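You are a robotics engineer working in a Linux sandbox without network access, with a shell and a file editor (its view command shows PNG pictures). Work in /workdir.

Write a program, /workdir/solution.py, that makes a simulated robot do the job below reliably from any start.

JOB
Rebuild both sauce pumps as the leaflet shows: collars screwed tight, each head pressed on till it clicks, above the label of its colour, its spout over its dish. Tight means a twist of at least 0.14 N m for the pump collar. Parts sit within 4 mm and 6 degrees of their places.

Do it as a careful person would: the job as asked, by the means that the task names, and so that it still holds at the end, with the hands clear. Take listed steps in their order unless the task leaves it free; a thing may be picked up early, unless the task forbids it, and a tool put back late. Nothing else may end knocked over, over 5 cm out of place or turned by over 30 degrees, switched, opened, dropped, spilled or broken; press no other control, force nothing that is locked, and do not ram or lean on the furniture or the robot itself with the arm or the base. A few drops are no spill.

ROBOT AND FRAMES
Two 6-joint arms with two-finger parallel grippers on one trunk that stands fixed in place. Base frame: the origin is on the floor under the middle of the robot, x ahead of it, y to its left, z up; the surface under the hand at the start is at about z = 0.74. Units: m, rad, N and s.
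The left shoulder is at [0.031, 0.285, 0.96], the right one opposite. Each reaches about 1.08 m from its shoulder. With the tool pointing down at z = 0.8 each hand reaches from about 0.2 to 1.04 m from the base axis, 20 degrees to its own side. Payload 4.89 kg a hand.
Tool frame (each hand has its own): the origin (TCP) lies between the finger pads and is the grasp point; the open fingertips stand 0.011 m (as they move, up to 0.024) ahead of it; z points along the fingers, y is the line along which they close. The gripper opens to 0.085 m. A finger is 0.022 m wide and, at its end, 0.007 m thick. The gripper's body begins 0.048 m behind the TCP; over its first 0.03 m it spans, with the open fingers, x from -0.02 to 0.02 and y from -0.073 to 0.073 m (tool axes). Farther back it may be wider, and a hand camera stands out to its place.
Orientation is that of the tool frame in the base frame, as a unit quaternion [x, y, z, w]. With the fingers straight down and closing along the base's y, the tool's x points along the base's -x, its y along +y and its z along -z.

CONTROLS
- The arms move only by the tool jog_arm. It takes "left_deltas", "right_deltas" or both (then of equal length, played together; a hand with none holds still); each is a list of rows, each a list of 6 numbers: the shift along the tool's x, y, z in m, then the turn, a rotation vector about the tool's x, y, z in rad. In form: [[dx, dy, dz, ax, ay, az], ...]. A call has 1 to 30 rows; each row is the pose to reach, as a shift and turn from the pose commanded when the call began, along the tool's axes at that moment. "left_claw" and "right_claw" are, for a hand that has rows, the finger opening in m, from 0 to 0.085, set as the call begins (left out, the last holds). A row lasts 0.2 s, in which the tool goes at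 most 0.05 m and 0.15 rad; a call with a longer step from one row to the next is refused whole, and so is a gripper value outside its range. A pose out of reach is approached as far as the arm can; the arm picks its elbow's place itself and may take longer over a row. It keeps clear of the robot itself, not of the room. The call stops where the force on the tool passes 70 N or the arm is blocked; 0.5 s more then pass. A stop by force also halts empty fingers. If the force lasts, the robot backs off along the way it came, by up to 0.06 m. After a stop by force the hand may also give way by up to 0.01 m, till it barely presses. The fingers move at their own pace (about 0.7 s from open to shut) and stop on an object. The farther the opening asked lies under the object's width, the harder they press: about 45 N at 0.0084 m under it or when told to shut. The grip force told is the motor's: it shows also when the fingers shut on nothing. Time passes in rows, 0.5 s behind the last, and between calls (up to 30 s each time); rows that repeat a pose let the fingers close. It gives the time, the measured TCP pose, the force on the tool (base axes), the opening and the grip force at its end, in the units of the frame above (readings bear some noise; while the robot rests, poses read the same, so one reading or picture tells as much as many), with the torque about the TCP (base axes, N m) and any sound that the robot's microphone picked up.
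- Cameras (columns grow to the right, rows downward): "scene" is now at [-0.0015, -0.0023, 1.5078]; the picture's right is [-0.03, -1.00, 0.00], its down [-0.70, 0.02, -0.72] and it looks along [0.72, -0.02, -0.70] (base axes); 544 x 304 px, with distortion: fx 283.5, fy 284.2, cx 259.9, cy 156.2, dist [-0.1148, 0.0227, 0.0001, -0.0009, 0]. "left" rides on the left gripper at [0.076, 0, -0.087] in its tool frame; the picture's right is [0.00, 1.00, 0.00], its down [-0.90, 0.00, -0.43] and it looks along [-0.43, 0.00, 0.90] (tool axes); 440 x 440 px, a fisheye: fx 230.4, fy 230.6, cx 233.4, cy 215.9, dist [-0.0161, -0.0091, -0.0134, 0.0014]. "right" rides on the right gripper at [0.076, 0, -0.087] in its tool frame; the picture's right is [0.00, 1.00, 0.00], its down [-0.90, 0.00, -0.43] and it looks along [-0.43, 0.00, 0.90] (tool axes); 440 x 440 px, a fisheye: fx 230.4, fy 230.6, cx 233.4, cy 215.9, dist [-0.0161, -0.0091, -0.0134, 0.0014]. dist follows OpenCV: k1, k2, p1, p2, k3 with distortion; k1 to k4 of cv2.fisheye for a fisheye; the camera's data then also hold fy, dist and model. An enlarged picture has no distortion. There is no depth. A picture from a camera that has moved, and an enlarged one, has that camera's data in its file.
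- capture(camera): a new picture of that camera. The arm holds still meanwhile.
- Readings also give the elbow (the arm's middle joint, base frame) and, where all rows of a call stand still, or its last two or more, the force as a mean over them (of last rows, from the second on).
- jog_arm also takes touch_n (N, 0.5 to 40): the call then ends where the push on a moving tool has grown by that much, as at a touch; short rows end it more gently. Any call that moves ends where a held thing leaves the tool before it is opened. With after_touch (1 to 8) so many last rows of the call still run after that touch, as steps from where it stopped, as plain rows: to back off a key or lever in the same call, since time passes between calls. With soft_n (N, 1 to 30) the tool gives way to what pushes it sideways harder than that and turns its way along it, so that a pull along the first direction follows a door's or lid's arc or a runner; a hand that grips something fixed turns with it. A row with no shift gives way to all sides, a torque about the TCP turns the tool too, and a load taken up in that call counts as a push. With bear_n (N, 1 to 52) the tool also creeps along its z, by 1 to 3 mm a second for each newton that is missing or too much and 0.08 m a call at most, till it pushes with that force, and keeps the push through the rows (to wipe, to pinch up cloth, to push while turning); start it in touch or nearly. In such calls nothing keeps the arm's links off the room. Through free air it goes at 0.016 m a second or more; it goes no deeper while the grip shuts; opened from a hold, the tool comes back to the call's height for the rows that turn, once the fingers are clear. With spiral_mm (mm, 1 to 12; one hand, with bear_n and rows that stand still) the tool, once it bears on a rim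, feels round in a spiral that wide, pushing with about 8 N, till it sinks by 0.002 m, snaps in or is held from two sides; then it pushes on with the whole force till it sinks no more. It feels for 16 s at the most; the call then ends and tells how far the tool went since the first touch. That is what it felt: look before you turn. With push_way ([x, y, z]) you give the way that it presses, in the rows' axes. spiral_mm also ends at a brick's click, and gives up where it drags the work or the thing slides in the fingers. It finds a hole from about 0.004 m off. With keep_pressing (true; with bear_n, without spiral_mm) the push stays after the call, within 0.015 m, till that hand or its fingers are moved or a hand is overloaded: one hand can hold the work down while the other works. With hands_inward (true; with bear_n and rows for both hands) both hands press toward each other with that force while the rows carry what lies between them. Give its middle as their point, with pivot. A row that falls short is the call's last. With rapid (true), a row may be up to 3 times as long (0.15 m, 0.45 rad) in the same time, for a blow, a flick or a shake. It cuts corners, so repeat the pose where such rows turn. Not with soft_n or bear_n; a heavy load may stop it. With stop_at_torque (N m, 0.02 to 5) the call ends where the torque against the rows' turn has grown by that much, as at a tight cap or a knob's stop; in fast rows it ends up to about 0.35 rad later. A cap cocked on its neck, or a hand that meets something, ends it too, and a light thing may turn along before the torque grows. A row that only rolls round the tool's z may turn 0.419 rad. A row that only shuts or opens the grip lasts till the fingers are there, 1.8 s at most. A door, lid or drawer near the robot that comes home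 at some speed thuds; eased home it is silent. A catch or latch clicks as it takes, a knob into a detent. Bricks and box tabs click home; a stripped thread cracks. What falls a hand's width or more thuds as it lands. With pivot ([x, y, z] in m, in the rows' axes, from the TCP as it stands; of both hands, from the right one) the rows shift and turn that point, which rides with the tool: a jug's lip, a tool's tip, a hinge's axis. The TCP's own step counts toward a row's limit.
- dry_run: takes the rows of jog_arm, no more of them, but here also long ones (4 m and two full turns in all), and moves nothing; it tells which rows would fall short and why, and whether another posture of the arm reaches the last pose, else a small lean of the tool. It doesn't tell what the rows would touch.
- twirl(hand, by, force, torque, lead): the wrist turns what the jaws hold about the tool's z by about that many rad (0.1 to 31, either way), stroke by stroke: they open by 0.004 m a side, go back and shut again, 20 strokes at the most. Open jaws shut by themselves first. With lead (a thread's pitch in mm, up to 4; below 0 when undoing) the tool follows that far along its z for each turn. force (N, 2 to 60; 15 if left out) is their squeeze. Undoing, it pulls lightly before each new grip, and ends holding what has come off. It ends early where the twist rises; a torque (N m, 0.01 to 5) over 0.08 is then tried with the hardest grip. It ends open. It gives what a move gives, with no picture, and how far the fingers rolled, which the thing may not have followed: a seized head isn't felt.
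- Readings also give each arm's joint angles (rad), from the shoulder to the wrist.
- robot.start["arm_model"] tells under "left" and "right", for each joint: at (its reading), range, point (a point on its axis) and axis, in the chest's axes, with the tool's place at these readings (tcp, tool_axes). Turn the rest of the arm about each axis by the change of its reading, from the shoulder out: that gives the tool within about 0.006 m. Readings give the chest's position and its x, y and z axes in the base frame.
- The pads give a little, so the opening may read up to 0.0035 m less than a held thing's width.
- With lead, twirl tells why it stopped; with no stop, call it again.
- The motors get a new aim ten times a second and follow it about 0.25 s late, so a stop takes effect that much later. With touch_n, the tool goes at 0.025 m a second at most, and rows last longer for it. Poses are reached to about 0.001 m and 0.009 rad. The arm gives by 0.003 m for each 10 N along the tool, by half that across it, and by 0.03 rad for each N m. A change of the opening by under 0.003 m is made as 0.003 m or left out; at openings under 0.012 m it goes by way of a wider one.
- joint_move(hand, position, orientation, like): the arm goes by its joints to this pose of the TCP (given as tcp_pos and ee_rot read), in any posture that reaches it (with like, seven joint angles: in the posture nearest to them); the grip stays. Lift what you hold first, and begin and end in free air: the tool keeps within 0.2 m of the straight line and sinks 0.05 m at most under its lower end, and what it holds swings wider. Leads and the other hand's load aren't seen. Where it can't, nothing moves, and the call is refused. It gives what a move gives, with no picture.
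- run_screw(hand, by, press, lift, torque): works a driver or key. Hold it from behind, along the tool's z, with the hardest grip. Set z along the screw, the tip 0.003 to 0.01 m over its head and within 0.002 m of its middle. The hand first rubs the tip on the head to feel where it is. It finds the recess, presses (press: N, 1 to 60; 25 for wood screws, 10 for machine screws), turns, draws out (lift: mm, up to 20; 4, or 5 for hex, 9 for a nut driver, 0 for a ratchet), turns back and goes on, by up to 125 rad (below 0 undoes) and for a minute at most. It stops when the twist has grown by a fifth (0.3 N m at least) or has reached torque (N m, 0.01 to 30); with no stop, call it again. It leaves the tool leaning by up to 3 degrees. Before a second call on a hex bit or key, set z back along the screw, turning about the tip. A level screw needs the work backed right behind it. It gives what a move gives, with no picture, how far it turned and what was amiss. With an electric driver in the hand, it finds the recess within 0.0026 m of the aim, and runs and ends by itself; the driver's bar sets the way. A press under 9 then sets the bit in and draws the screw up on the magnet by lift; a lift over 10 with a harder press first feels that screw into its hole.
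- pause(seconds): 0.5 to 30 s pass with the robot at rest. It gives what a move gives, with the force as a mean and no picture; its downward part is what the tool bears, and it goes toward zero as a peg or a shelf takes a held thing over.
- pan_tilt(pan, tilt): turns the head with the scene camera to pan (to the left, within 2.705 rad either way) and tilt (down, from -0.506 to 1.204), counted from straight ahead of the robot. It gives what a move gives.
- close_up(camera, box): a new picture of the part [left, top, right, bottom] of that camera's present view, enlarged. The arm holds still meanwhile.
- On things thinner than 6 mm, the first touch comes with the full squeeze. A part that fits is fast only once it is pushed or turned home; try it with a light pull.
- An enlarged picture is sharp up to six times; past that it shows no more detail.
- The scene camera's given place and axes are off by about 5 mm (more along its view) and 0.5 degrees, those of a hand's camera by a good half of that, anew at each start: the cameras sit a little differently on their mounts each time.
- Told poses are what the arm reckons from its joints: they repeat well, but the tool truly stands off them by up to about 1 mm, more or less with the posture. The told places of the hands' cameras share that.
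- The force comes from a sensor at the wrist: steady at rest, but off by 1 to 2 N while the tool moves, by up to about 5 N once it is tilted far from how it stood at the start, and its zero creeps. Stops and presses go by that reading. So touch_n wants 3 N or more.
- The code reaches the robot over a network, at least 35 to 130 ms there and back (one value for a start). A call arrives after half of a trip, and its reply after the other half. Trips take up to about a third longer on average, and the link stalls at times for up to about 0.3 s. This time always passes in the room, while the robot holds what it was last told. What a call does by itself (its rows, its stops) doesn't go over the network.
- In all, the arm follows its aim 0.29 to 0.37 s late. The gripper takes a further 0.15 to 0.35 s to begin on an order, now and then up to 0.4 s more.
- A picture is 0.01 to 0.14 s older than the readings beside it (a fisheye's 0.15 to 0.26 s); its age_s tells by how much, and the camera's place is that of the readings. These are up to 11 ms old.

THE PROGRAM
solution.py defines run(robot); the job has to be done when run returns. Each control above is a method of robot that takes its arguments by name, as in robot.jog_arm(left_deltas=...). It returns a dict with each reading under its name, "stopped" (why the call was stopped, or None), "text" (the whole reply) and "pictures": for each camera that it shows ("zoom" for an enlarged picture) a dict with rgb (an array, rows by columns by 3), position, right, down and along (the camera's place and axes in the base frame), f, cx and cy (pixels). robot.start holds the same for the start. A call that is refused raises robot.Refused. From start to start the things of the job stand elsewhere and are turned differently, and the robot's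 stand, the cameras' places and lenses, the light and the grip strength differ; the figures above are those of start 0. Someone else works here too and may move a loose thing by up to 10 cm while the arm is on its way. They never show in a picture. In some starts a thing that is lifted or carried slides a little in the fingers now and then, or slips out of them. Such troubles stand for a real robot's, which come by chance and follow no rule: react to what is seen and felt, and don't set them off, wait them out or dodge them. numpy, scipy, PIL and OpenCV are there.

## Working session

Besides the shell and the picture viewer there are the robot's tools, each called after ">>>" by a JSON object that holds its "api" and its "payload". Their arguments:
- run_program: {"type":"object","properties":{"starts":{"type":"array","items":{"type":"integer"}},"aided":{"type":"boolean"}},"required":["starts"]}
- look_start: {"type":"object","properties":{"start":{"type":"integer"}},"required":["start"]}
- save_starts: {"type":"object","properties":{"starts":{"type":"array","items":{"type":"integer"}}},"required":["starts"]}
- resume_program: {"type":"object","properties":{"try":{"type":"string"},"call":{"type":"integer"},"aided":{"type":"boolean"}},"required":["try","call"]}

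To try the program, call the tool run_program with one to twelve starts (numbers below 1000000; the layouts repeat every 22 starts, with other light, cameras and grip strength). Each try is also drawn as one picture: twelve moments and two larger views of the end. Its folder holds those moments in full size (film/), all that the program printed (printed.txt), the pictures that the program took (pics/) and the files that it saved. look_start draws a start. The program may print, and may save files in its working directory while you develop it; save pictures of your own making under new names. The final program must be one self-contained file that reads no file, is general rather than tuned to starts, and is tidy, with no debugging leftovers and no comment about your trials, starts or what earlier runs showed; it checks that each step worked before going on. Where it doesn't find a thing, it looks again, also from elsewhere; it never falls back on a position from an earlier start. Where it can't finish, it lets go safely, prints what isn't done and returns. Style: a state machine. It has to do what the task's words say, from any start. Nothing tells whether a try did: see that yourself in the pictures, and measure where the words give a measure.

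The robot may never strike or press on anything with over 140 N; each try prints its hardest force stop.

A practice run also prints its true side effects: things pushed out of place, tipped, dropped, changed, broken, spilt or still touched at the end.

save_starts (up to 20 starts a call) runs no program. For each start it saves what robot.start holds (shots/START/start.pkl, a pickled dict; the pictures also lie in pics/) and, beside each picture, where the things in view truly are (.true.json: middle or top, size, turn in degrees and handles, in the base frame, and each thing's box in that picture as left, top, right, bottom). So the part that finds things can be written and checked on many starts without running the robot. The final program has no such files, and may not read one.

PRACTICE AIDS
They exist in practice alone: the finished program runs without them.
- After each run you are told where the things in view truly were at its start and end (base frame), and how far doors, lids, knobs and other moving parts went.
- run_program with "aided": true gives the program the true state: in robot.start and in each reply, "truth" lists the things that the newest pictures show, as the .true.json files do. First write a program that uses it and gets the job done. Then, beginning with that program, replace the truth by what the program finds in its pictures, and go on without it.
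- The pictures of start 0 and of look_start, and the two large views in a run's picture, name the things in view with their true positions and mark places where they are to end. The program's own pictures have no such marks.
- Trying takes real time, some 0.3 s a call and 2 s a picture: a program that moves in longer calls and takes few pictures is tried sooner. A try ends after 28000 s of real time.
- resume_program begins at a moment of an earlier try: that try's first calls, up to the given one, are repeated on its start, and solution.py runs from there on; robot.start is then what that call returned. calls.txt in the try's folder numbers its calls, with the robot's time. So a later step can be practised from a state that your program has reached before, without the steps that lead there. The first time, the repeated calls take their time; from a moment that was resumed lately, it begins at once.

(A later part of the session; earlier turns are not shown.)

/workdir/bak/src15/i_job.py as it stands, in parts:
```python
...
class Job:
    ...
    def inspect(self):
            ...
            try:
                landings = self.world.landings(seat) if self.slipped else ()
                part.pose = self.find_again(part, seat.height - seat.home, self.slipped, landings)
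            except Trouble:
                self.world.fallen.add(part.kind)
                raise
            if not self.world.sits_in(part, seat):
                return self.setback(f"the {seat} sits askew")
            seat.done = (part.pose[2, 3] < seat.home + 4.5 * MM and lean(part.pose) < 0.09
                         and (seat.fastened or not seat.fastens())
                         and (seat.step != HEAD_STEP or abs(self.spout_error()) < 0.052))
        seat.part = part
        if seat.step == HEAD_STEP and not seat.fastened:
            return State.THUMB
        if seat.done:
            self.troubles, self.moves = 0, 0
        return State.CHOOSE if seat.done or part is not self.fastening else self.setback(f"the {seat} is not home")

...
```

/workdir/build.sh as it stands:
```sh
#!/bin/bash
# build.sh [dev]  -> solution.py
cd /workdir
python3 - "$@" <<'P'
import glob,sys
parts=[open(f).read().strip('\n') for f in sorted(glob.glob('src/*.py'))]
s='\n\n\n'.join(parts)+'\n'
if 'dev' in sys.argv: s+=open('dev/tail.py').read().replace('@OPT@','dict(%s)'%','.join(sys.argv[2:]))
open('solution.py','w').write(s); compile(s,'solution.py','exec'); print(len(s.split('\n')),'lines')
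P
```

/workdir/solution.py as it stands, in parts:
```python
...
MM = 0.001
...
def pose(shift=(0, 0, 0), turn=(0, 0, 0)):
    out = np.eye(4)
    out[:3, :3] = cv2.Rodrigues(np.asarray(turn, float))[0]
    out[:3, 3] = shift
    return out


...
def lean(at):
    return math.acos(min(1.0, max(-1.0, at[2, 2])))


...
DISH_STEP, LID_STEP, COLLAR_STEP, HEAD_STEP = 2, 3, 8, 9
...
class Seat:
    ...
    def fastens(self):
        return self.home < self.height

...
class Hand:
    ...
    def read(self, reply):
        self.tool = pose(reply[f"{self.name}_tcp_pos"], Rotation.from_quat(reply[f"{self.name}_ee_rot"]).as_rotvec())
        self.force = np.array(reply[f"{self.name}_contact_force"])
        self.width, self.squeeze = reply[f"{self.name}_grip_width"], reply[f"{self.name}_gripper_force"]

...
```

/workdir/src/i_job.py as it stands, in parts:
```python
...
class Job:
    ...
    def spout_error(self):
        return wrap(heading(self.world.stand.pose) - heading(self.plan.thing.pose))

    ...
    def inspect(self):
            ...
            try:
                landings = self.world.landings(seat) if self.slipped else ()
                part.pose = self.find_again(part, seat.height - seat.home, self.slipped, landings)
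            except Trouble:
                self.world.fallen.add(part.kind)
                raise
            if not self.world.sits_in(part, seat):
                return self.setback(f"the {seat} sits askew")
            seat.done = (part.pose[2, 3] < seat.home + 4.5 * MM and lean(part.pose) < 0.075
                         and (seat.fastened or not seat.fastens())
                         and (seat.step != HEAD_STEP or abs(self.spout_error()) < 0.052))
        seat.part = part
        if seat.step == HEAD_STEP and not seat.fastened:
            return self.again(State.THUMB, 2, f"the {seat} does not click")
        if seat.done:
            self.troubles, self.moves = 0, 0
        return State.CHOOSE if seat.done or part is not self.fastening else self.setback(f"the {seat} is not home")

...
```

```bash
cd /workdir && python3 - <<'P'
f='src/i_job.py'; s=open(f).read()
old=s[s.index('            seat.done = (part.pose[2, 3]'):s.index('        seat.part = part\n        if seat.step == HEAD_STEP and not')]
new='''            seat.done = (part.pose[2, 3] < seat.home + 4.5 * MM and lean(part.pose) < 0.09
                         and (seat.fastened or not seat.fastens())
                         and (seat.step != HEAD_STEP or abs(self.spout_error()) < 0.052 and lean(part.pose) < 0.068))
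'''
s=s.replace(old,new); open(f,'w').write(s)
P
./build.sh; awk 'length>120' solution.py | wc -l; python3 -m pyflakes solution.py 2>&1 | head; cp src/*.py bak/src16/; cp solution.py bak/solution_v4.py; head -22 solution.py; grep -n "open(\|print(\|pickle\|truth" solution.py
```

```text
2338 lines
0
python3.13: No module named pyflakes
"""Rebuild the two sauce pumps on their stand, in the order of the leaflet.

The hand cameras find the stand and the parts by fitting known shapes to the edges in their
pictures. A planner picks a hand, a grasp and a free way for each part. The state machine at the
end of the file carries out each step, checks it, and looks over the table anew after a setback.
"""

import copy
import enum
import functools
import itertools
import math
from collections import Counter
from typing import NamedTuple

import cv2
import numpy as np
from scipy.ndimage import grey_closing, maximum_filter1d
from scipy.spatial import cKDTree
from scipy.spatial.transform import Rotation

MM = 0.001
759:        return self.footprint([np.vstack([roof, eye + (roof - eye) * (eye[2] - height) / (eye[2] - roof[0, 2])])
772:    def footprint(self, clouds, margin):
830:        reach = self.footprint([world.top], 0.025 if is_upright(rest) else -6 * MM)
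833:        free = reach & ~self.footprint(large, -0.008)
841:        low = on_level(0.0, free, []) + on_level(8 * MM, free & self.footprint(racks, 0.04), racks)
843:                for thing in on_level(deck[:, 2].mean() - TABLE + rise, self.footprint([deck], 0.03), [deck])[:1]]
1128:    def is_open(self, seat, part):
1284:        if not self.world.is_open(seat, part) or seat.fastens() and lean(part.pose) > 0.25:
1726:        print("Not done: " + ", ".join(missing) if missing else "Both pumps are rebuilt.")
1732:        print(f"Setback: {reason}.")
```

>>> {"api": "run_program", "payload": {"starts": [106,107,108,118,119,120,121,122]}}

```text
start 106: the program ran to its end; ended at 836 s after 366 calls; force stops 0; side effects: none; picture: runs/042_start106/film.png
truly, at the start (base frame, m): twin pump stand middle [0.891, 0.036, 0.792], turned -173.0 degrees; pump lid middle [0.816, 0.265, 0.753], turned -10.0 degrees; pump barrel middle [0.801, 0.51, 0.801], turned 4.0 degrees; valve ball middle [0.634, 0.402, 0.748], turned -141.0 degrees; pump spring middle [0.752, 0.406, 0.773], turned -2.0 degrees; pump piston middle [0.96, 0.466, 0.784], turned -40.0 degrees; drip dish middle [0.679, 0.098, 0.748], turned -71.0 degrees; pump lid middle [0.89, -0.163, 0.753], turned -91.0 degrees; pump barrel middle [0.685, -0.12, 0.801], turned 48.0 degrees; valve ball middle [0.838, -0.435, 0.748], turned -106.0 degrees; pump spring middle [0.648, -0.337, 0.765], turned 29.0 degrees; pump piston middle [1.065, -0.354, 0.785], turned -152.0 degrees; drip dish middle [0.611, -0.007, 0.748], turned 15.0 degrees; pump collar middle [0.647, 0.235, 0.748], turned 120.0 degrees; cream pump head middle [0.728, 0.521, 0.763], turned -179.0 degrees; pump collar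 middle [0.699, -0.203, 0.748], turned 71.0 degrees
truly, at the end (base frame, m): twin pump stand middle [0.78, 0.062, 0.792], turned -171.0 degrees; pump lid middle [0.841, 0.034, 0.851], turned 7.0 degrees; pump barrel middle [0.842, 0.034, 0.822], turned -83.0 degrees; valve ball middle [0.731, 0.019, 0.775], turned 83.0 degrees; pump spring middle [0.731, 0.018, 0.81], turned -29.0 degrees; pump piston middle [0.842, 0.033, 0.879], turned -65.0 degrees; drip dish middle [0.715, 0.119, 0.76], turned 27.0 degrees; pump lid middle [0.73, 0.018, 0.851], turned -173.0 degrees; pump barrel middle [0.731, 0.018, 0.822], turned -82.0 degrees; valve ball middle [0.842, 0.034, 0.775], turned -60.0 degrees; pump spring middle [0.842, 0.033, 0.81], turned 49.0 degrees; pump piston middle [0.73, 0.019, 0.879], turned -128.0 degrees; drip dish middle [0.826, 0.136, 0.76], turned -67.0 degrees; pump collar middle [0.731, 0.018, 0.879], turned -126.0 degrees; cream pump head middle [0.836, 0.075, 0.933], turned -172.0 degrees; pump collar middle [0.842, 0.034, 0.879], turned -86.0 degrees
Both pumps are rebuilt.

start 107: the program ran to its end; ended at 1111 s after 505 calls; force stops 0; side effects: none; picture: runs/042_start107/film.png
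truly, at the start (base frame, m): twin pump stand middle [0.886, -0.023, 0.792], turned -155.0 degrees; pump lid middle [0.915, 0.212, 0.753], turned -95.0 degrees; pump barrel middle [0.821, 0.481, 0.801], turned -1.0 degrees; valve ball middle [0.663, 0.346, 0.748], turned 9.0 degrees; pump spring middle [0.69, 0.184, 0.765], turned -95.0 degrees; pump piston middle [0.617, 0.252, 0.784], turned 51.0 degrees; drip dish middle [0.674, -0.043, 0.748], turned -28.0 degrees; pump lid middle [0.816, -0.239, 0.753], turned -93.0 degrees; pump barrel middle [0.658, -0.463, 0.801], turned -30.0 degrees; pump spring middle [0.879, -0.434, 0.765], turned -72.0 degrees; pump piston middle [0.966, -0.459, 0.785], turned -145.0 degrees; drip dish middle [0.661, -0.374, 0.748], turned 105.0 degrees; pump collar middle [0.757, 0.183, 0.748], turned -44.0 degrees; cream pump head middle [0.963, 0.323, 0.763], turned 77.0 degrees; pump collar middle [0.67, 0.097, 0.748], turned -103.0 degrees; red pump head middle [0.621, -0.188, 0.763], turned -143.0 degrees
truly, at the end (base frame, m): twin pump stand middle [0.772, -0.029, 0.792], turned -154.0 degrees; pump lid middle [0.738, -0.086, 0.851], turned -155.0 degrees; pump barrel middle [0.839, -0.037, 0.822], turned -64.0 degrees; valve ball middle [0.737, -0.085, 0.775], turned -13.0 degrees; pump spring middle [0.839, -0.036, 0.81], turned -87.0 degrees; pump piston middle [0.737, -0.086, 0.879], turned 18.0 degrees; drip dish middle [0.692, 0.006, 0.76], turned 88.0 degrees; pump lid middle [0.838, -0.037, 0.851], turned -155.0 degrees; pump barrel middle [0.737, -0.086, 0.822], turned -155.0 degrees; pump spring middle [0.738, -0.086, 0.81], turned 36.0 degrees; pump piston middle [0.839, -0.036, 0.879], turned -129.0 degrees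; drip dish middle [0.793, 0.056, 0.76], turned -176.0 degrees; pump collar middle [0.839, -0.037, 0.879], turned 86.0 degrees; cream pump head middle [0.821, 0.001, 0.933], turned -154.0 degrees; pump collar middle [0.737, -0.086, 0.879], turned 116.0 degrees; red pump head middle [0.719, -0.048, 0.932], turned -154.0 degrees
Setback: the dish does not go down.
Setback: the right arm was stopped: stopped in row 3 (right hand): the held thing left the tool; the commanded pose is now the measured one.
Both pumps are rebuilt.

start 108: the program ran to its end; ended at 852 s after 366 calls; force stops 0; side effects: none; picture: runs/042_start108/film.png
truly, at the start (base frame, m): twin pump stand middle [0.841, -0.062, 0.792], turned 85.0 degrees; pump lid middle [0.826, 0.168, 0.753], turned 103.0 degrees; pump barrel middle [0.65, 0.246, 0.801], turned 114.0 degrees; valve ball middle [0.792, 0.295, 0.756], turned -157.0 degrees; pump spring middle [0.679, 0.034, 0.765], turned -84.0 degrees; pump piston middle [0.799, 0.401, 0.784], turned -75.0 degrees; drip dish middle [0.661, -0.059, 0.748], turned 164.0 degrees; pump lid middle [0.829, -0.283, 0.753], turned -98.0 degrees; pump barrel middle [0.697, -0.277, 0.801], turned -122.0 degrees; pump spring middle [0.671, -0.168, 0.765], turned -158.0 degrees; pump piston middle [0.95, -0.301, 0.785], turned 158.0 degrees; drip dish middle [0.601, -0.239, 0.748], turned 123.0 degrees; pump collar middle [0.67, 0.379, 0.748], turned 146.0 degrees; cream pump head middle [0.952, 0.195, 0.763], turned 14.0 degrees; pump collar middle [0.626, -0.348, 0.748], turned 65.0 degrees; red pump head middle [0.68, -0.421, 0.765], turned 102.0 degrees
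truly, at the end (base frame, m): twin pump stand middle [0.811, -0.134, 0.792], turned 85.0 degrees; pump lid middle [0.779, -0.075, 0.851], turned 84.0 degrees; pump barrel middle [0.779, -0.074, 0.822], turned 85.0 degrees; pump spring middle [0.779, -0.075, 0.81], turned -19.0 degrees; pump piston middle [0.779, -0.074, 0.879], turned -107.0 degrees; drip dish middle [0.882, -0.084, 0.76], turned 159.0 degrees; pump lid middle [0.769, -0.186, 0.851], turned -96.0 degrees; pump barrel middle [0.769, -0.187, 0.822], turned 176.0 degrees; pump spring middle [0.77, -0.187, 0.81], turned 125.0 degrees; pump piston middle [0.769, -0.187, 0.879], turned 167.0 degrees; drip dish middle [0.871, -0.196, 0.76], turned 118.0 degrees; pump collar middle [0.769, -0.187, 0.879], turned -52.0 degrees; cream pump head middle [0.812, -0.191, 0.929], turned 85.0 degrees; pump collar middle [0.779, -0.074, 0.879], turned -106.0 degrees; red pump head middle [0.821, -0.078, 0.933], turned 85.0 degrees
Both pumps are rebuilt.

start 118: the program ran to its end; ended at 925 s after 417 calls; force stops 0; side effects: none; picture: runs/042_start118/film.png
truly, at the start (base frame, m): twin pump stand middle [0.9, 0.049, 0.792], turned -82.0 degrees; pump lid middle [0.962, 0.28, 0.753], turned -57.0 degrees; pump barrel middle [0.722, 0.138, 0.801], turned 105.0 degrees; valve ball middle [0.907, 0.53, 0.748], turned 145.0 degrees; pump spring middle [0.735, 0.302, 0.765], turned 32.0 degrees; pump piston middle [0.988, 0.401, 0.784], turned -116.0 degrees; drip dish middle [0.628, 0.271, 0.748], turned -79.0 degrees; pump lid middle [0.914, -0.169, 0.753], turned 104.0 degrees; pump barrel middle [0.887, -0.423, 0.801], turned 132.0 degrees; valve ball middle [0.619, -0.218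, 0.748], turned 136.0 degrees; pump spring middle [0.656, -0.41, 0.765], turned 98.0 degrees; pump piston middle [0.853, -0.308, 0.792], turned 139.0 degrees; drip dish middle [0.732, -0.204, 0.748], turned 116.0 degrees; pump collar middle [0.709, 0.239, 0.748], turned 22.0 degrees; cream pump head middle [0.756, 0.481, 0.765], turned 14.0 degrees; pump collar middle [0.731, -0.413, 0.748], turned -114.0 degrees
truly, at the end (base frame, m): twin pump stand middle [0.717, 0.085, 0.792], turned -81.0 degrees; pump lid middle [0.744, 0.145, 0.851], turned 97.0 degrees; pump barrel middle [0.745, 0.144, 0.822], turned 99.0 degrees; pump spring middle [0.745, 0.144, 0.81], turned -52.0 degrees; pump piston middle [0.745, 0.145, 0.879], turned -129.0 degrees; drip dish middle [0.66, 0.018, 0.76], turned 109.0 degrees; pump lid middle [0.761, 0.035, 0.851], turned 97.0 degrees; pump barrel middle [0.762, 0.035, 0.822], turned 98.0 degrees; valve ball middle [0.761, 0.035, 0.775], turned 158.0 degrees; pump spring middle [0.762, 0.036, 0.81], turned 156.0 degrees; pump piston middle [0.762, 0.036, 0.879], turned 162.0 degrees; drip dish middle [0.643, 0.13, 0.76], turned 5.0 degrees; pump collar middle [0.745, 0.144, 0.879], turned -133.0 degrees; cream pump head middle [0.704, 0.139, 0.934], turned -82.0 degrees; pump collar middle [0.762, 0.035, 0.879], turned 60.0 degrees; red pump head middle [0.72, 0.029, 0.932], turned -80.0 degrees
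Setback: the piston is not where it was.
Both pumps are rebuilt.

start 119: the program ran to its end; ended at 809 s after 321 calls; force stops 0; side effects: none; picture: runs/042_start119/film.png
truly, at the start (base frame, m): twin pump stand middle [0.82, 0.14, 0.792], turned 90.0 degrees; pump lid middle [0.754, 0.361, 0.753], turned 58.0 degrees; pump barrel middle [0.759, 0.519, 0.809], turned 81.0 degrees; valve ball middle [0.956, 0.36, 0.748], turned 23.0 degrees; pump spring middle [0.644, 0.517, 0.765], turned 56.0 degrees; pump piston middle [0.672, 0.622, 0.784], turned -135.0 degrees; drip dish middle [0.729, -0.046, 0.748], turned -104.0 degrees; pump lid middle [0.845, -0.072, 0.753], turned 97.0 degrees; pump barrel middle [0.983, -0.132, 0.801], turned 57.0 degrees; valve ball middle [0.824, -0.327, 0.748], turned 41.0 degrees; pump spring middle [0.973, 0.069, 0.765], turned -159.0 degrees; pump piston middle [0.795, -0.197, 0.792], turned 95.0 degrees; drip dish middle [0.635, 0.029, 0.748], turned -125.0 degrees; pump collar middle [0.622, 0.359, 0.748], turned -3.0 degrees; cream pump head middle [0.865, 0.656, 0.763], turned -137.0 degrees; pump collar middle [0.799, -0.349, 0.748], turned 177.0 degrees
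truly, at the end (base frame, m): twin pump stand middle [0.82, 0.14, 0.792], turned 90.0 degrees; pump lid middle [0.783, 0.084, 0.851], turned 89.0 degrees; pump barrel middle [0.783, 0.083, 0.822], turned 89.0 degrees; pump spring middle [0.783, 0.082, 0.81], turned -88.0 degrees; pump piston middle [0.784, 0.083, 0.879], turned -152.0 degrees; drip dish middle [0.886, 0.196, 0.76], turned -149.0 degrees; pump lid middle [0.783, 0.196, 0.851], turned -91.0 degrees; pump barrel middle [0.783, 0.196, 0.822], turned 88.0 degrees; valve ball middle [0.783, 0.195, 0.775], turned 59.0 degrees; pump spring middle [0.782, 0.196, 0.81], turned -30.0 degrees; pump piston middle [0.783, 0.196, 0.879], turned 137.0 degrees; drip dish middle [0.886, 0.085, 0.76], turned -95.0 degrees; pump collar middle [0.783, 0.083, 0.879], turned 161.0 degrees; cream pump head middle [0.825, 0.083, 0.933], turned 90.0 degrees; pump collar middle [0.783, 0.196, 0.879], turned 25.0 degrees; red pump head middle [0.825, 0.196, 0.933], turned 91.0 degrees
Both pumps are rebuilt.

start 120: the program ran to its end; ended at 2768 s after 1231 calls; force stops 0; side effects: twin head hot on the floor; picture: runs/042_start120/film.png
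truly, at the start (base frame, m): twin pump stand middle [0.898, -0.009, 0.792], turned 95.0 degrees; pump lid middle [0.884, 0.189, 0.753], turned -84.0 degrees; pump barrel middle [0.844, 0.499, 0.801], turned 51.0 degrees; valve ball middle [0.623, 0.29, 0.748], turned 156.0 degrees; pump spring middle [0.985, 0.334, 0.765], turned -74.0 degrees; pump piston middle [0.804, 0.248, 0.749], turned -39.0 degrees; drip dish middle [0.706, 0.179, 0.748], turned -73.0 degrees; pump lid middle [0.945, -0.212, 0.753], turned -94.0 degrees; pump barrel middle [0.673, -0.465, 0.801], turned -158.0 degrees; valve ball middle [0.775, -0.19, 0.748], turned -157.0 degrees; pump spring middle [0.784, -0.468, 0.765], turned -18.0 degrees; pump piston middle [0.936, -0.336, 0.785], turned 55.0 degrees; drip dish middle [0.674, -0.131, 0.748], turned 26.0 degrees; pump collar middle [0.667, -0.027, 0.748], turned 52.0 degrees; cream pump head middle [0.686, 0.405, 0.771], turned -167.0 degrees; pump collar middle [0.641, -0.256, 0.748], turned -176.0 degrees
truly, at the end (base frame, m): twin pump stand middle [0.804, -0.006, 0.792], turned 95.0 degrees; pump lid middle [0.773, -0.065, 0.851], turned 94.0 degrees; pump barrel middle [0.762, 0.045, 0.822], turned 3.0 degrees; valve ball middle [0.762, 0.045, 0.775], turned 139.0 degrees; pump spring middle [0.762, 0.045, 0.81], turned -166.0 degrees; pump piston middle [0.762, 0.044, 0.879], turned -15.0 degrees; drip dish middle [0.865, 0.054, 0.76], turned -69.0 degrees; pump lid middle [0.762, 0.046, 0.851], turned -86.0 degrees; pump barrel middle [0.773, -0.066, 0.822], turned -177.0 degrees; valve ball middle [0.773, -0.066, 0.775], turned 173.0 degrees; pump spring middle [0.773, -0.065, 0.81], turned -14.0 degrees; pump piston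 middle [0.773, -0.066, 0.879], turned 72.0 degrees; drip dish middle [0.875, -0.057, 0.76], turned 32.0 degrees; pump collar middle [0.762, 0.045, 0.879], turned -96.0 degrees; cream pump head middle [0.815, -0.062, 0.932], turned 95.0 degrees; pump collar middle [0.773, -0.066, 0.879], turned 0.0 degrees
Setback: the right arm was stopped: stopped in row 3 (right hand): the held thing left the tool; the commanded pose is now the measured one.
Setback: the right arm was stopped: stopped in row 9 (right hand): the held thing left the tool; the commanded pose is now the measured one.
Setback: the left arm was stopped: stopped in row 14 (left hand): the held thing left the tool; the commanded pose is now the measured one.
Setback: the right arm was stopped: stopped in row 4 (right hand): the held thing left the tool; the commanded pose is now the measured one.
Setback: there is no way to fit the red head of the right pump.
Setback: the red head is not where it was.
Setback: the red head is not where it was.
Setback: the red head is not where it was.
Setback: there is no way to fit the red head of the right pump.
Setback: there is no way to fit the red head of the right pump.
Setback: the red head is not where it was.
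Setback: the red head is not where it was.
Setback: the red head is not where it was.
Setback: there is no way to fit the red head of the right pump.
Setback: the red head is not where it was.
Setback: there is no way to fit the red head of the right pump.
Setback: the red head is not where it was.
Setback: the red head is not where it was.
Setback: the red head of the right pump comes no nearer to its place.
Setback: the red head is not where it was.
Not done: red head of the right pump

start 121: the program ran to its end; ended at 876 s after 377 calls; force stops 0; side effects: none; picture: runs/042_start121/film.png
truly, at the start (base frame, m): twin pump stand middle [0.833, -0.1, 0.792], turned -90.0 degrees; pump lid middle [0.924, 0.098, 0.753], turned 82.0 degrees; pump barrel middle [1.032, 0.205, 0.801], turned -54.0 degrees; valve ball middle [0.974, 0.259, 0.748], turned 145.0 degrees; pump spring middle [0.944, 0.311, 0.765], turned -15.0 degrees; pump piston middle [0.723, 0.15, 0.784], turned 150.0 degrees; drip dish middle [0.654, 0.016, 0.748], turned 141.0 degrees; pump lid middle [0.822, -0.296, 0.753], turned -82.0 degrees; pump barrel middle [0.675, -0.376, 0.801], turned 88.0 degrees; valve ball middle [0.721, -0.29, 0.748], turned -60.0 degrees; pump spring middle [0.882, -0.544, 0.751], turned -173.0 degrees; pump piston middle [0.618, -0.384, 0.785], turned 164.0 degrees; drip dish middle [0.636, 0.115, 0.748], turned -4.0 degrees; pump collar middle [0.741, 0.356, 0.748], turned -72.0 degrees; cream pump head middle [0.746, 0.357, 0.766], turned 155.0 degrees; pump collar middle [0.664, -0.313, 0.748], turned -59.0 degrees
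truly, at the end (base frame, m): twin pump stand middle [0.806, -0.11, 0.792], turned -90.0 degrees; pump lid middle [0.843, -0.165, 0.851], turned 89.0 degrees; pump barrel middle [0.842, -0.053, 0.822], turned 1.0 degrees; pump spring middle [0.843, -0.052, 0.81], turned -29.0 degrees; pump piston middle [0.843, -0.166, 0.879], turned 164.0 degrees; drip dish middle [0.741, -0.166, 0.76], turned 111.0 degrees; pump lid middle [0.842, -0.053, 0.851], turned -91.0 degrees; pump barrel middle [0.843, -0.166, 0.822], turned 88.0 degrees; valve ball middle [0.843, -0.052, 0.775], turned -44.0 degrees; pump spring middle [0.844, -0.167, 0.81], turned 145.0 degrees; pump piston middle [0.842, -0.053, 0.879], turned -178.0 degrees; drip dish middle [0.74, -0.054, 0.76], turned -168.0 degrees; pump collar middle [0.842, -0.053, 0.879], turned -27.0 degrees; cream pump head middle [0.8, -0.053, 0.933], turned -90.0 degrees; pump collar middle [0.843, -0.166, 0.879], turned 75.0 degrees; red pump head middle [0.801, -0.166, 0.933], turned -90.0 degrees
Both pumps are rebuilt.

start 122: the program ran to its end; ended at 913 s after 413 calls; force stops 0; side effects: none; picture: runs/042_start122/film.png
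truly, at the start (base frame, m): twin pump stand middle [0.884, -0.075, 0.792], turned 4.0 degrees; pump lid middle [0.977, 0.13, 0.753], turned 13.0 degrees; pump barrel middle [0.69, 0.196, 0.801], turned -165.0 degrees; pump spring middle [0.874, 0.103, 0.765], turned 156.0 degrees; pump piston middle [0.931, 0.415, 0.784], turned -40.0 degrees; drip dish middle [0.703, -0.142, 0.748], turned -20.0 degrees; pump lid middle [0.918, -0.298, 0.753], turned -24.0 degrees; pump barrel middle [0.819, -0.439, 0.809], turned -74.0 degrees; valve ball middle [0.888, -0.458, 0.756], turned -36.0 degrees; pump spring middle [1.118, -0.393, 0.765], turned 22.0 degrees; pump piston middle [0.799, -0.605, 0.785], turned -13.0 degrees; drip dish middle [0.791, 0.113, 0.748], turned 131.0 degrees; pump collar middle [0.705, 0.093, 0.748], turned 9.0 degrees; cream pump head middle [0.743, 0.275, 0.765], turned 90.0 degrees; pump collar middle [0.728, -0.566, 0.748], turned 1.0 degrees; red pump head middle [0.74, -0.3, 0.763], turned -136.0 degrees
truly, at the end (base frame, m): twin pump stand middle [0.793, -0.095, 0.792], turned 4.0 degrees; pump lid middle [0.846, -0.055, 0.851], turned 3.0 degrees; pump barrel middle [0.735, -0.063, 0.822], turned 91.0 degrees; pump spring middle [0.736, -0.062, 0.81], turned 79.0 degrees; pump piston middle [0.736, -0.062, 0.879], turned -70.0 degrees; drip dish middle [0.742, -0.165, 0.76], turned -105.0 degrees; pump lid middle [0.734, -0.063, 0.851], turned 3.0 degrees; pump barrel middle [0.846, -0.055, 0.822], turned 2.0 degrees; valve ball middle [0.845, -0.055, 0.775], turned -20.0 degrees; pump piston middle [0.846, -0.055, 0.879], turned 34.0 degrees; drip dish middle [0.853, -0.158, 0.76], turned 15.0 degrees; pump collar middle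 [0.735, -0.063, 0.879], turned 162.0 degrees; cream pump head middle [0.739, -0.104, 0.934], turned 4.0 degrees; pump collar middle [0.846, -0.055, 0.879], turned 168.0 degrees; red pump head middle [0.85, -0.097, 0.932], turned 5.0 degrees
Setback: the red head is not where it was.
Both pumps are rebuilt.
```

View /workdir/runs/042_start120/film.png

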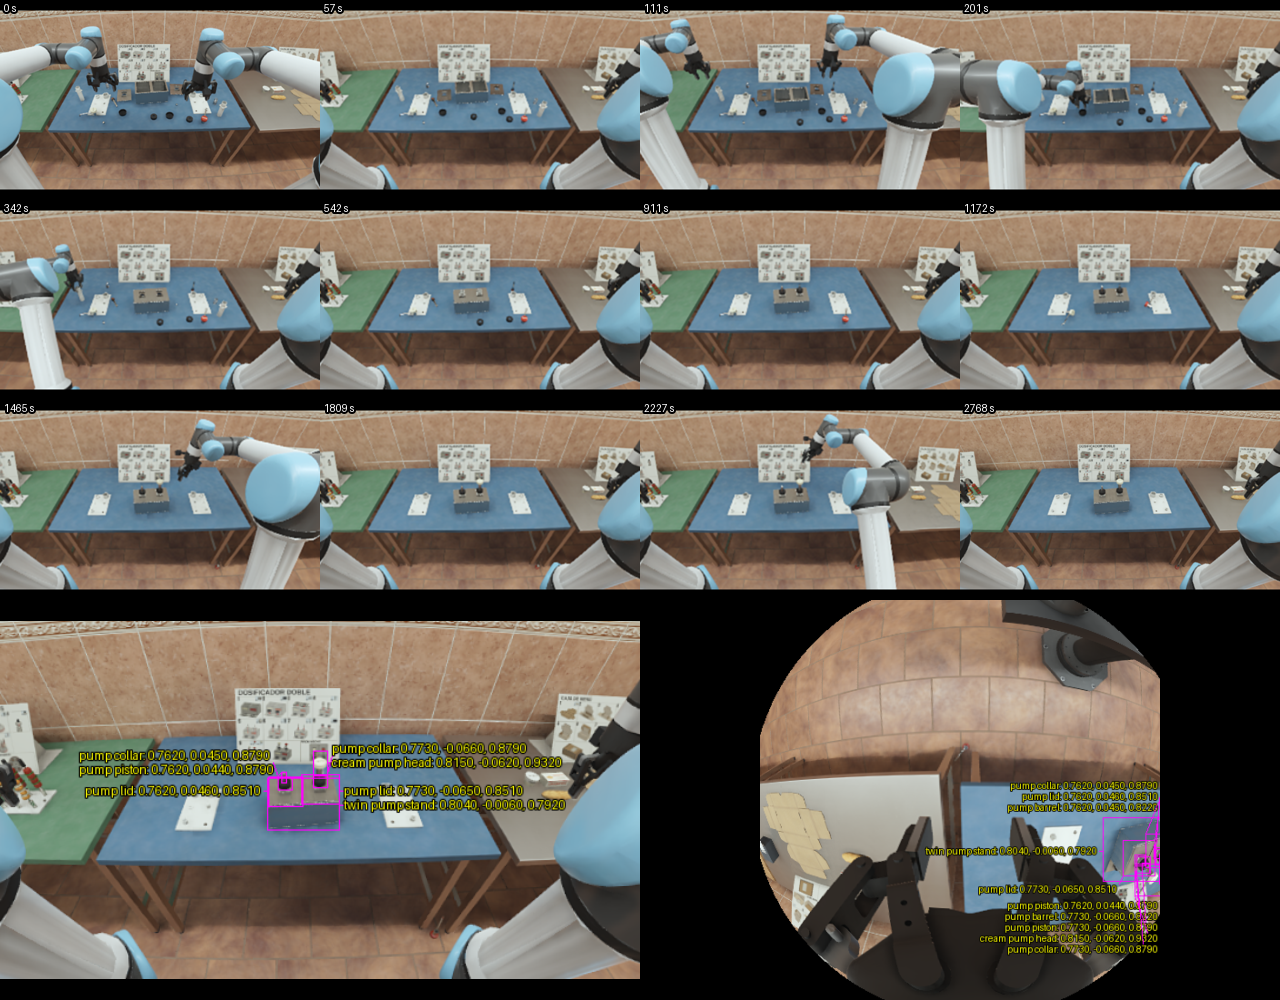

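```bash
cd /workdir && ls runs/042_start120 runs/042_start108 | head -30; head -c 1500 runs/042_start120/calls.txt; echo; grep -n "left the tool\|thud" runs/042_start120/calls.txt | cut -c1-300; cat dev/seq.py
```

```text
runs/042_start108:
calls.txt
film
film.png
pics
printed.txt
solution.py

runs/042_start120:
calls.txt
film
film.png
pics
printed.txt
solution.py
1 1.8 s jog_arm
2 1.9 s close_up
3 2.0 s close_up
4 2.1 s close_up
5 2.2 s close_up
6 3.6 s jog_arm
7 3.7 s close_up
8 3.8 s close_up
9 3.9 s close_up
10 4.0 s close_up
11 5.4 s jog_arm
12 5.5 s close_up
13 5.6 s close_up
14 7.2 s jog_arm
15 7.3 s close_up
16 7.4 s close_up
17 8.9 s jog_arm
18 9.0 s close_up
19 9.1 s close_up
20 10.8 s jog_arm
21 10.8 s close_up
22 10.9 s close_up
23 12.5 s jog_arm
24 12.6 s close_up
25 12.7 s close_up
26 14.2 s jog_arm
27 14.3 s close_up
28 14.4 s close_up
29 16.0 s jog_arm
30 16.1 s close_up
31 16.2 s close_up
32 18.5 s jog_arm
33 18.6 s close_up
34 18.7 s close_up
35 29.8 s jog_arm
36 33.7 s jog_arm
37 36.4 s jog_arm
38 36.5 s close_up
39 40.5 s jog_arm
40 42.5 s jog_arm
41 43.8 s jog_arm
42 45.5 s jog_arm
43 45.6 s close_up
44 48.0 s jog_arm
45 49.5 s jog_arm
46 51.0 s jog_arm
47 51.1 s close_up
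48 52.9 s jog_arm
49 56.6 s jog_arm
50 61.1 s jog_arm
51 61.2 s close_up
52 65.3 s jog_arm
53 66.8 s jog_arm
54 68.1 s jog_arm
55 70.8 s jog_arm
56 70.9 s close_up
57 73.8 s jog_arm
58 75.0 s jog_arm
59 76.5 s jog_arm
60 76.6 s close_up
61 78.3 s jog_arm
62 83.0 s jog_arm
63 87.7 s jog_arm
64 87.7 s close_up
65 91.7 s jog_arm
66 93.2 s jog_arm
67 96.9 s jog_arm
68 98.7 s jog_arm
69 100.2 s jog_arm
70 104.7 s jog_arm
71 108.4 s jog_arm
72 108.5 s close_up
73 108.6 s close_up
74 110.9 s jog_arm
75 111.0 s close_up
76 111.1 s close_up
77 112.6 s jog_arm
78 112.7 s close_up
79 112.8 s close_up
80 115.2 s jog_arm
81 115.2 s close_up
82 115.3 s close_up
"""seq.py RUN first last: the calls in a range, and the pictures taken in it as one sheet"""
import json,glob,sys,numpy as np,cv2
run,lo,hi=sys.argv[1],int(sys.argv[2]),int(sys.argv[3])
calls=[l.split() for l in open(f'/workdir/runs/{run}/calls.txt')]
js=iter(sorted(glob.glob(f'/workdir/runs/{run}/pics/*zoom.json'),key=lambda f:int(f.split('/')[-1].split('_')[0])))
ims=[]; out=[]
for c in calls:
    j=next(js) if c[3]=='close_up' else None
    if lo<=int(c[0])<=hi:
        out.append(f'{c[0]}:{c[3][:3]}@{c[1]}'+(str((np.array(json.load(open(j))["position"])*1000).round().astype(int).tolist()) if j else ''))
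        if j:
            im=cv2.resize(cv2.imread(j[:-4]+'png'),(300,300),interpolation=cv2.INTER_AREA); cv2.putText(im,c[0],(3,18),0,.6,(0,255,255),2); ims.append(im)
print(' '.join(out))
ims=ims[:20]; ims+=[ims[0]*0]*(-len(ims)%5)
cv2.imwrite(sys.argv[4] if len(sys.argv)>4 else '/workdir/pics/m.png',np.vstack([np.hstack(ims[i:i+5]) for i in range(0,len(ims),5)]))
```

```bash
cd /workdir && awk '$2>=905 && $2<=1400 {printf "%s:%s@%d ",$1,substr($4,1,3),$2}' runs/042_start120/calls.txt | fold -w 220; echo; cat runs/042_start120/printed.txt | cut -c1-120 | head -6
```

```text
419:jog@906 420:clo@906 421:jog@911 422:jog@915 423:clo@916 424:jog@918 425:clo@918 426:jog@922 427:jog@927 428:clo@927 429:jog@950 430:jog@953 431:clo@953 432:jog@955 433:clo@955 434:jog@957 435:jog@961 436:jog@963 437:
jog@964 438:jog@974 439:pau@975 440:jog@977 441:jog@981 442:jog@984 443:clo@984 444:clo@984 445:jog@985 446:clo@986 447:clo@986 448:jog@987 449:clo@987 450:clo@988 451:jog@990 452:clo@990 453:clo@990 454:jog@992 455:clo@
992 456:clo@993 457:jog@994 458:clo@994 459:clo@994 460:jog@997 461:clo@997 462:clo@997 463:jog@998 464:clo@998 465:clo@998 466:jog@1003 467:jog@1008 468:clo@1008 469:jog@1013 470:jog@1018 471:clo@1018 472:jog@1020 473:c
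lo@1020 474:jog@1025 475:jog@1029 476:clo@1029 477:jog@1058 478:clo@1058 479:jog@1062 480:jog@1064 481:jog@1066 482:jog@1082 483:pau@1083 484:jog@1085 485:jog@1088 486:jog@1092 487:clo@1092 488:clo@1092 489:jog@1094 490:
clo@1094 491:clo@1095 492:jog@1097 493:clo@1097 494:clo@1097 495:jog@1099 496:clo@1099 497:clo@1099 498:jog@1100 499:clo@1101 500:clo@1101 501:jog@1103 502:clo@1103 503:clo@1103 504:jog@1105 505:clo@1105 506:clo@1105 507
:jog@1106 508:clo@1107 509:clo@1107 510:jog@1111 511:jog@1116 512:clo@1116 513:jog@1121 514:jog@1126 515:clo@1126 516:jog@1128 517:clo@1128 518:jog@1133 519:jog@1137 520:clo@1137 521:jog@1171 522:jog@1177 523:clo@1177 52
4:jog@1179 525:clo@1179 526:jog@1182 527:jog@1186 528:jog@1188 529:jog@1189 530:jog@1198 531:clo@1198 532:jog@1201 533:jog@1202 534:jog@1204 535:clo@1204 536:jog@1208 537:clo@1208 538:jog@1210 539:clo@1210 540:jog@1212 5
41:jog@1216 542:jog@1218 543:jog@1219 544:jog@1229 545:pau@1230 546:jog@1232 547:jog@1235 548:jog@1238 549:clo@1238 550:clo@1238 551:jog@1240 552:clo@1240 553:clo@1240 554:jog@1242 555:clo@1242 556:clo@1242 557:jog@1244 
558:clo@1244 559:clo@1244 560:jog@1246 561:clo@1246 562:clo@1246 563:jog@1248 564:clo@1248 565:clo@1248 566:jog@1250 567:clo@1251 568:clo@1251 569:jog@1252 570:clo@1252 571:clo@1252 572:jog@1257 573:jog@1262 574:clo@1262
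 575:jog@1267 576:jog@1272 577:clo@1272 578:jog@1274 579:clo@1274 580:jog@1279 581:jog@1283 582:clo@1283 583:jog@1319 584:clo@1319 585:jog@1324 586:clo@1324 587:jog@1329 588:jog@1333 589:jog@1335 590:jog@1337 591:jog@134
3 592:clo@1343 593:jog@1345 594:clo@1345 595:jog@1348 596:jog@1349 597:jog@1351 598:clo@1351 599:jog@1354 600:jog@1361 601:clo@1361 602:jog@1364 603:clo@1365 604:jog@1368 605:jog@1372 606:jog@1374 607:jog@1375 608:jog@13
91 609:clo@1392 610:clo@1392 611:jog@1393 612:clo@1393 613:jog@1396 614:jog@1398 615:jog@1399 
Setback: the right arm was stopped: stopped in row 3 (right hand): the held thing left the tool; the commanded pose is n
Setback: the right arm was stopped: stopped in row 9 (right hand): the held thing left the tool; the commanded pose is n
Setback: the left arm was stopped: stopped in row 14 (left hand): the held thing left the tool; the commanded pose is no
Setback: the right arm was stopped: stopped in row 4 (right hand): the held thing left the tool; the commanded pose is n
Setback: there is no way to fit the red head of the right pump.
Setback: the red head is not where it was.
```

```bash
cd /workdir && awk '$4=="pause"' runs/042_start120/calls.txt; awk '$1>=615 && $1<=700 {printf "%s:%s@%d ",$1,substr($4,1,3),$2}' runs/042_start120/calls.txt | fold -w 220; echo; python3 dev/seq.py 042_start120 520 545 pics/a.png | cut -c1-900; python3 dev/seq.py 042_start120 583 660 pics/b.png | cut -c1-2500
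```

```text
391 876.8 s pause
439 975.9 s pause
483 1083.7 s pause
545 1230.7 s pause
670 1523.2 s pause
718 1628.5 s pause
763 1723.5 s pause
881 1987.9 s pause
926 2086.2 s pause
971 2185.3 s pause
1053 2368.7 s pause
1134 2548.4 s pause
1181 2651.5 s pause
1229 2761.5 s pause
615:jog@1399 616:jog@1401 617:jog@1403 618:jog@1405 619:jog@1407 620:jog@1409 621:jog@1410 622:clo@1410 623:jog@1412 624:clo@1412 625:jog@1426 626:jog@1429 627:clo@1429 628:clo@1429 629:jog@1431 630:clo@1431 631:clo@1431
 632:jog@1434 633:clo@1434 634:clo@1434 635:jog@1435 636:clo@1435 637:clo@1435 638:jog@1437 639:clo@1437 640:clo@1437 641:jog@1439 642:clo@1439 643:clo@1439 644:jog@1441 645:clo@1442 646:clo@1442 647:jog@1443 648:clo@144
3 649:clo@1443 650:jog@1448 651:jog@1453 652:clo@1453 653:jog@1458 654:jog@1463 655:clo@1463 656:jog@1465 657:clo@1465 658:jog@1470 659:jog@1474 660:clo@1474 661:jog@1505 662:jog@1509 663:jog@1516 664:jog@1517 665:clo@15
17 666:jog@1519 667:clo@1519 668:jog@1521 669:clo@1521 670:pau@1523 671:jog@1524 672:jog@1525 673:jog@1529 674:jog@1532 675:clo@1532 676:clo@1532 677:jog@1535 678:clo@1535 679:clo@1535 680:jog@1536 681:clo@1536 682:clo@1
536 683:jog@1538 684:clo@1538 685:clo@1538 686:jog@1541 687:clo@1541 688:clo@1541 689:jog@1542 690:clo@1542 691:clo@1543 692:jog@1545 693:clo@1545 694:clo@1545 695:jog@1547 696:clo@1547 697:clo@1547 698:jog@1551 699:jog@
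1556 700:clo@1556 
520:clo@1137.5[757, 145, 1139] 521:jog@1171.6 522:jog@1177.2 523:clo@1177.3[778, -233, 930] 524:jog@1179.4 525:clo@1179.5[749, -352, 1015] 526:jog@1182.8 527:jog@1186.5 528:jog@1188.0 529:jog@1189.3 530:jog@1198.4 531:clo@1198.5[576, -168, 829] 532:jog@1201.6 533:jog@1202.9 534:jog@1204.4 535:clo@1204.5[545, -159, 844] 536:jog@1208.1 537:clo@1208.2[659, -132, 929] 538:jog@1210.3 539:clo@1210.4[649, -311, 1020] 540:jog@1212.7 541:jog@1216.6 542:jog@1218.1 543:jog@1219.4 544:jog@1229.1 545:pau@1230.7
583:jog@1319.6 584:clo@1319.7[642, 183, 909] 585:jog@1324.7 586:clo@1324.8[596, 233, 1020] 587:jog@1329.8 588:jog@1333.6 589:jog@1335.7 590:jog@1337.0 591:jog@1343.8 592:clo@1343.9[594, 203, 870] 593:jog@1345.3 594:clo@1345.4[596, 211, 871] 595:jog@1348.3 596:jog@1349.5 597:jog@1351.0 598:clo@1351.1[580, 217, 895] 599:jog@1354.9 600:jog@1361.7 601:clo@1361.8[630, 212, 932] 602:jog@1364.9 603:clo@1365.0[672, 61, 1022] 604:jog@1368.3 605:jog@1372.7 606:jog@1374.1 607:jog@1375.4 608:jog@1391.9 609:clo@1392.0[749, -141, 1084] 610:clo@1392.1[749, -141, 1084] 611:jog@1393.5 612:clo@1393.6[779, -142, 1075] 613:jog@1396.2 614:jog@1398.1 615:jog@1399.8 616:jog@1401.7 617:jog@1403.4 618:jog@1405.5 619:jog@1407.5 620:jog@1409.2 621:jog@1410.7 622:clo@1410.8[780, -141, 1097] 623:jog@1412.6 624:clo@1412.7[791, -136, 1191] 625:jog@1426.9 626:jog@1429.6 627:clo@1429.7[632, 636, 1123] 628:clo@1429.8[631, -64, 1123] 629:jog@1431.4 630:clo@1431.5[631, 457, 1123] 631:clo@1431.6[632, -244, 1124] 632:jog@1434.0 633:clo@1434.0[633, 277, 1124] 634:clo@1434.2[631, -423, 1122] 635:jog@1435.6 636:clo@1435.7[631, 97, 1122] 637:clo@1435.8[631, -604, 1122] 638:jog@1437.6 639:clo@1437.7[782, 96, 1122] 640:clo@1437.8[781, -603, 1121] 641:jog@1439.4 642:clo@1439.5[782, 278, 1122] 643:clo@1439.6[782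, -423, 1122] 644:jog@1441.9 645:clo@1442.0[781, 456, 1122] 646:clo@1442.1[781, -245, 1120] 647:jog@1443.8 648:clo@1443.8[782, 637, 1121] 649:clo@1443.9[781, -62, 1120] 650:jog@1448.4 651:jog@1453.3 652:clo@1453.4[951, 93, 1140] 653:jog@1458.3 654:jog@1463.2 655:clo@1463.3[954, -104, 1129] 656:jog@1465.4 657:clo@1465.5[753, -155, 1132] 658:jog@1470.2 659:jog@1474.2 660:clo@1474.3[758, 147, 1138]
```

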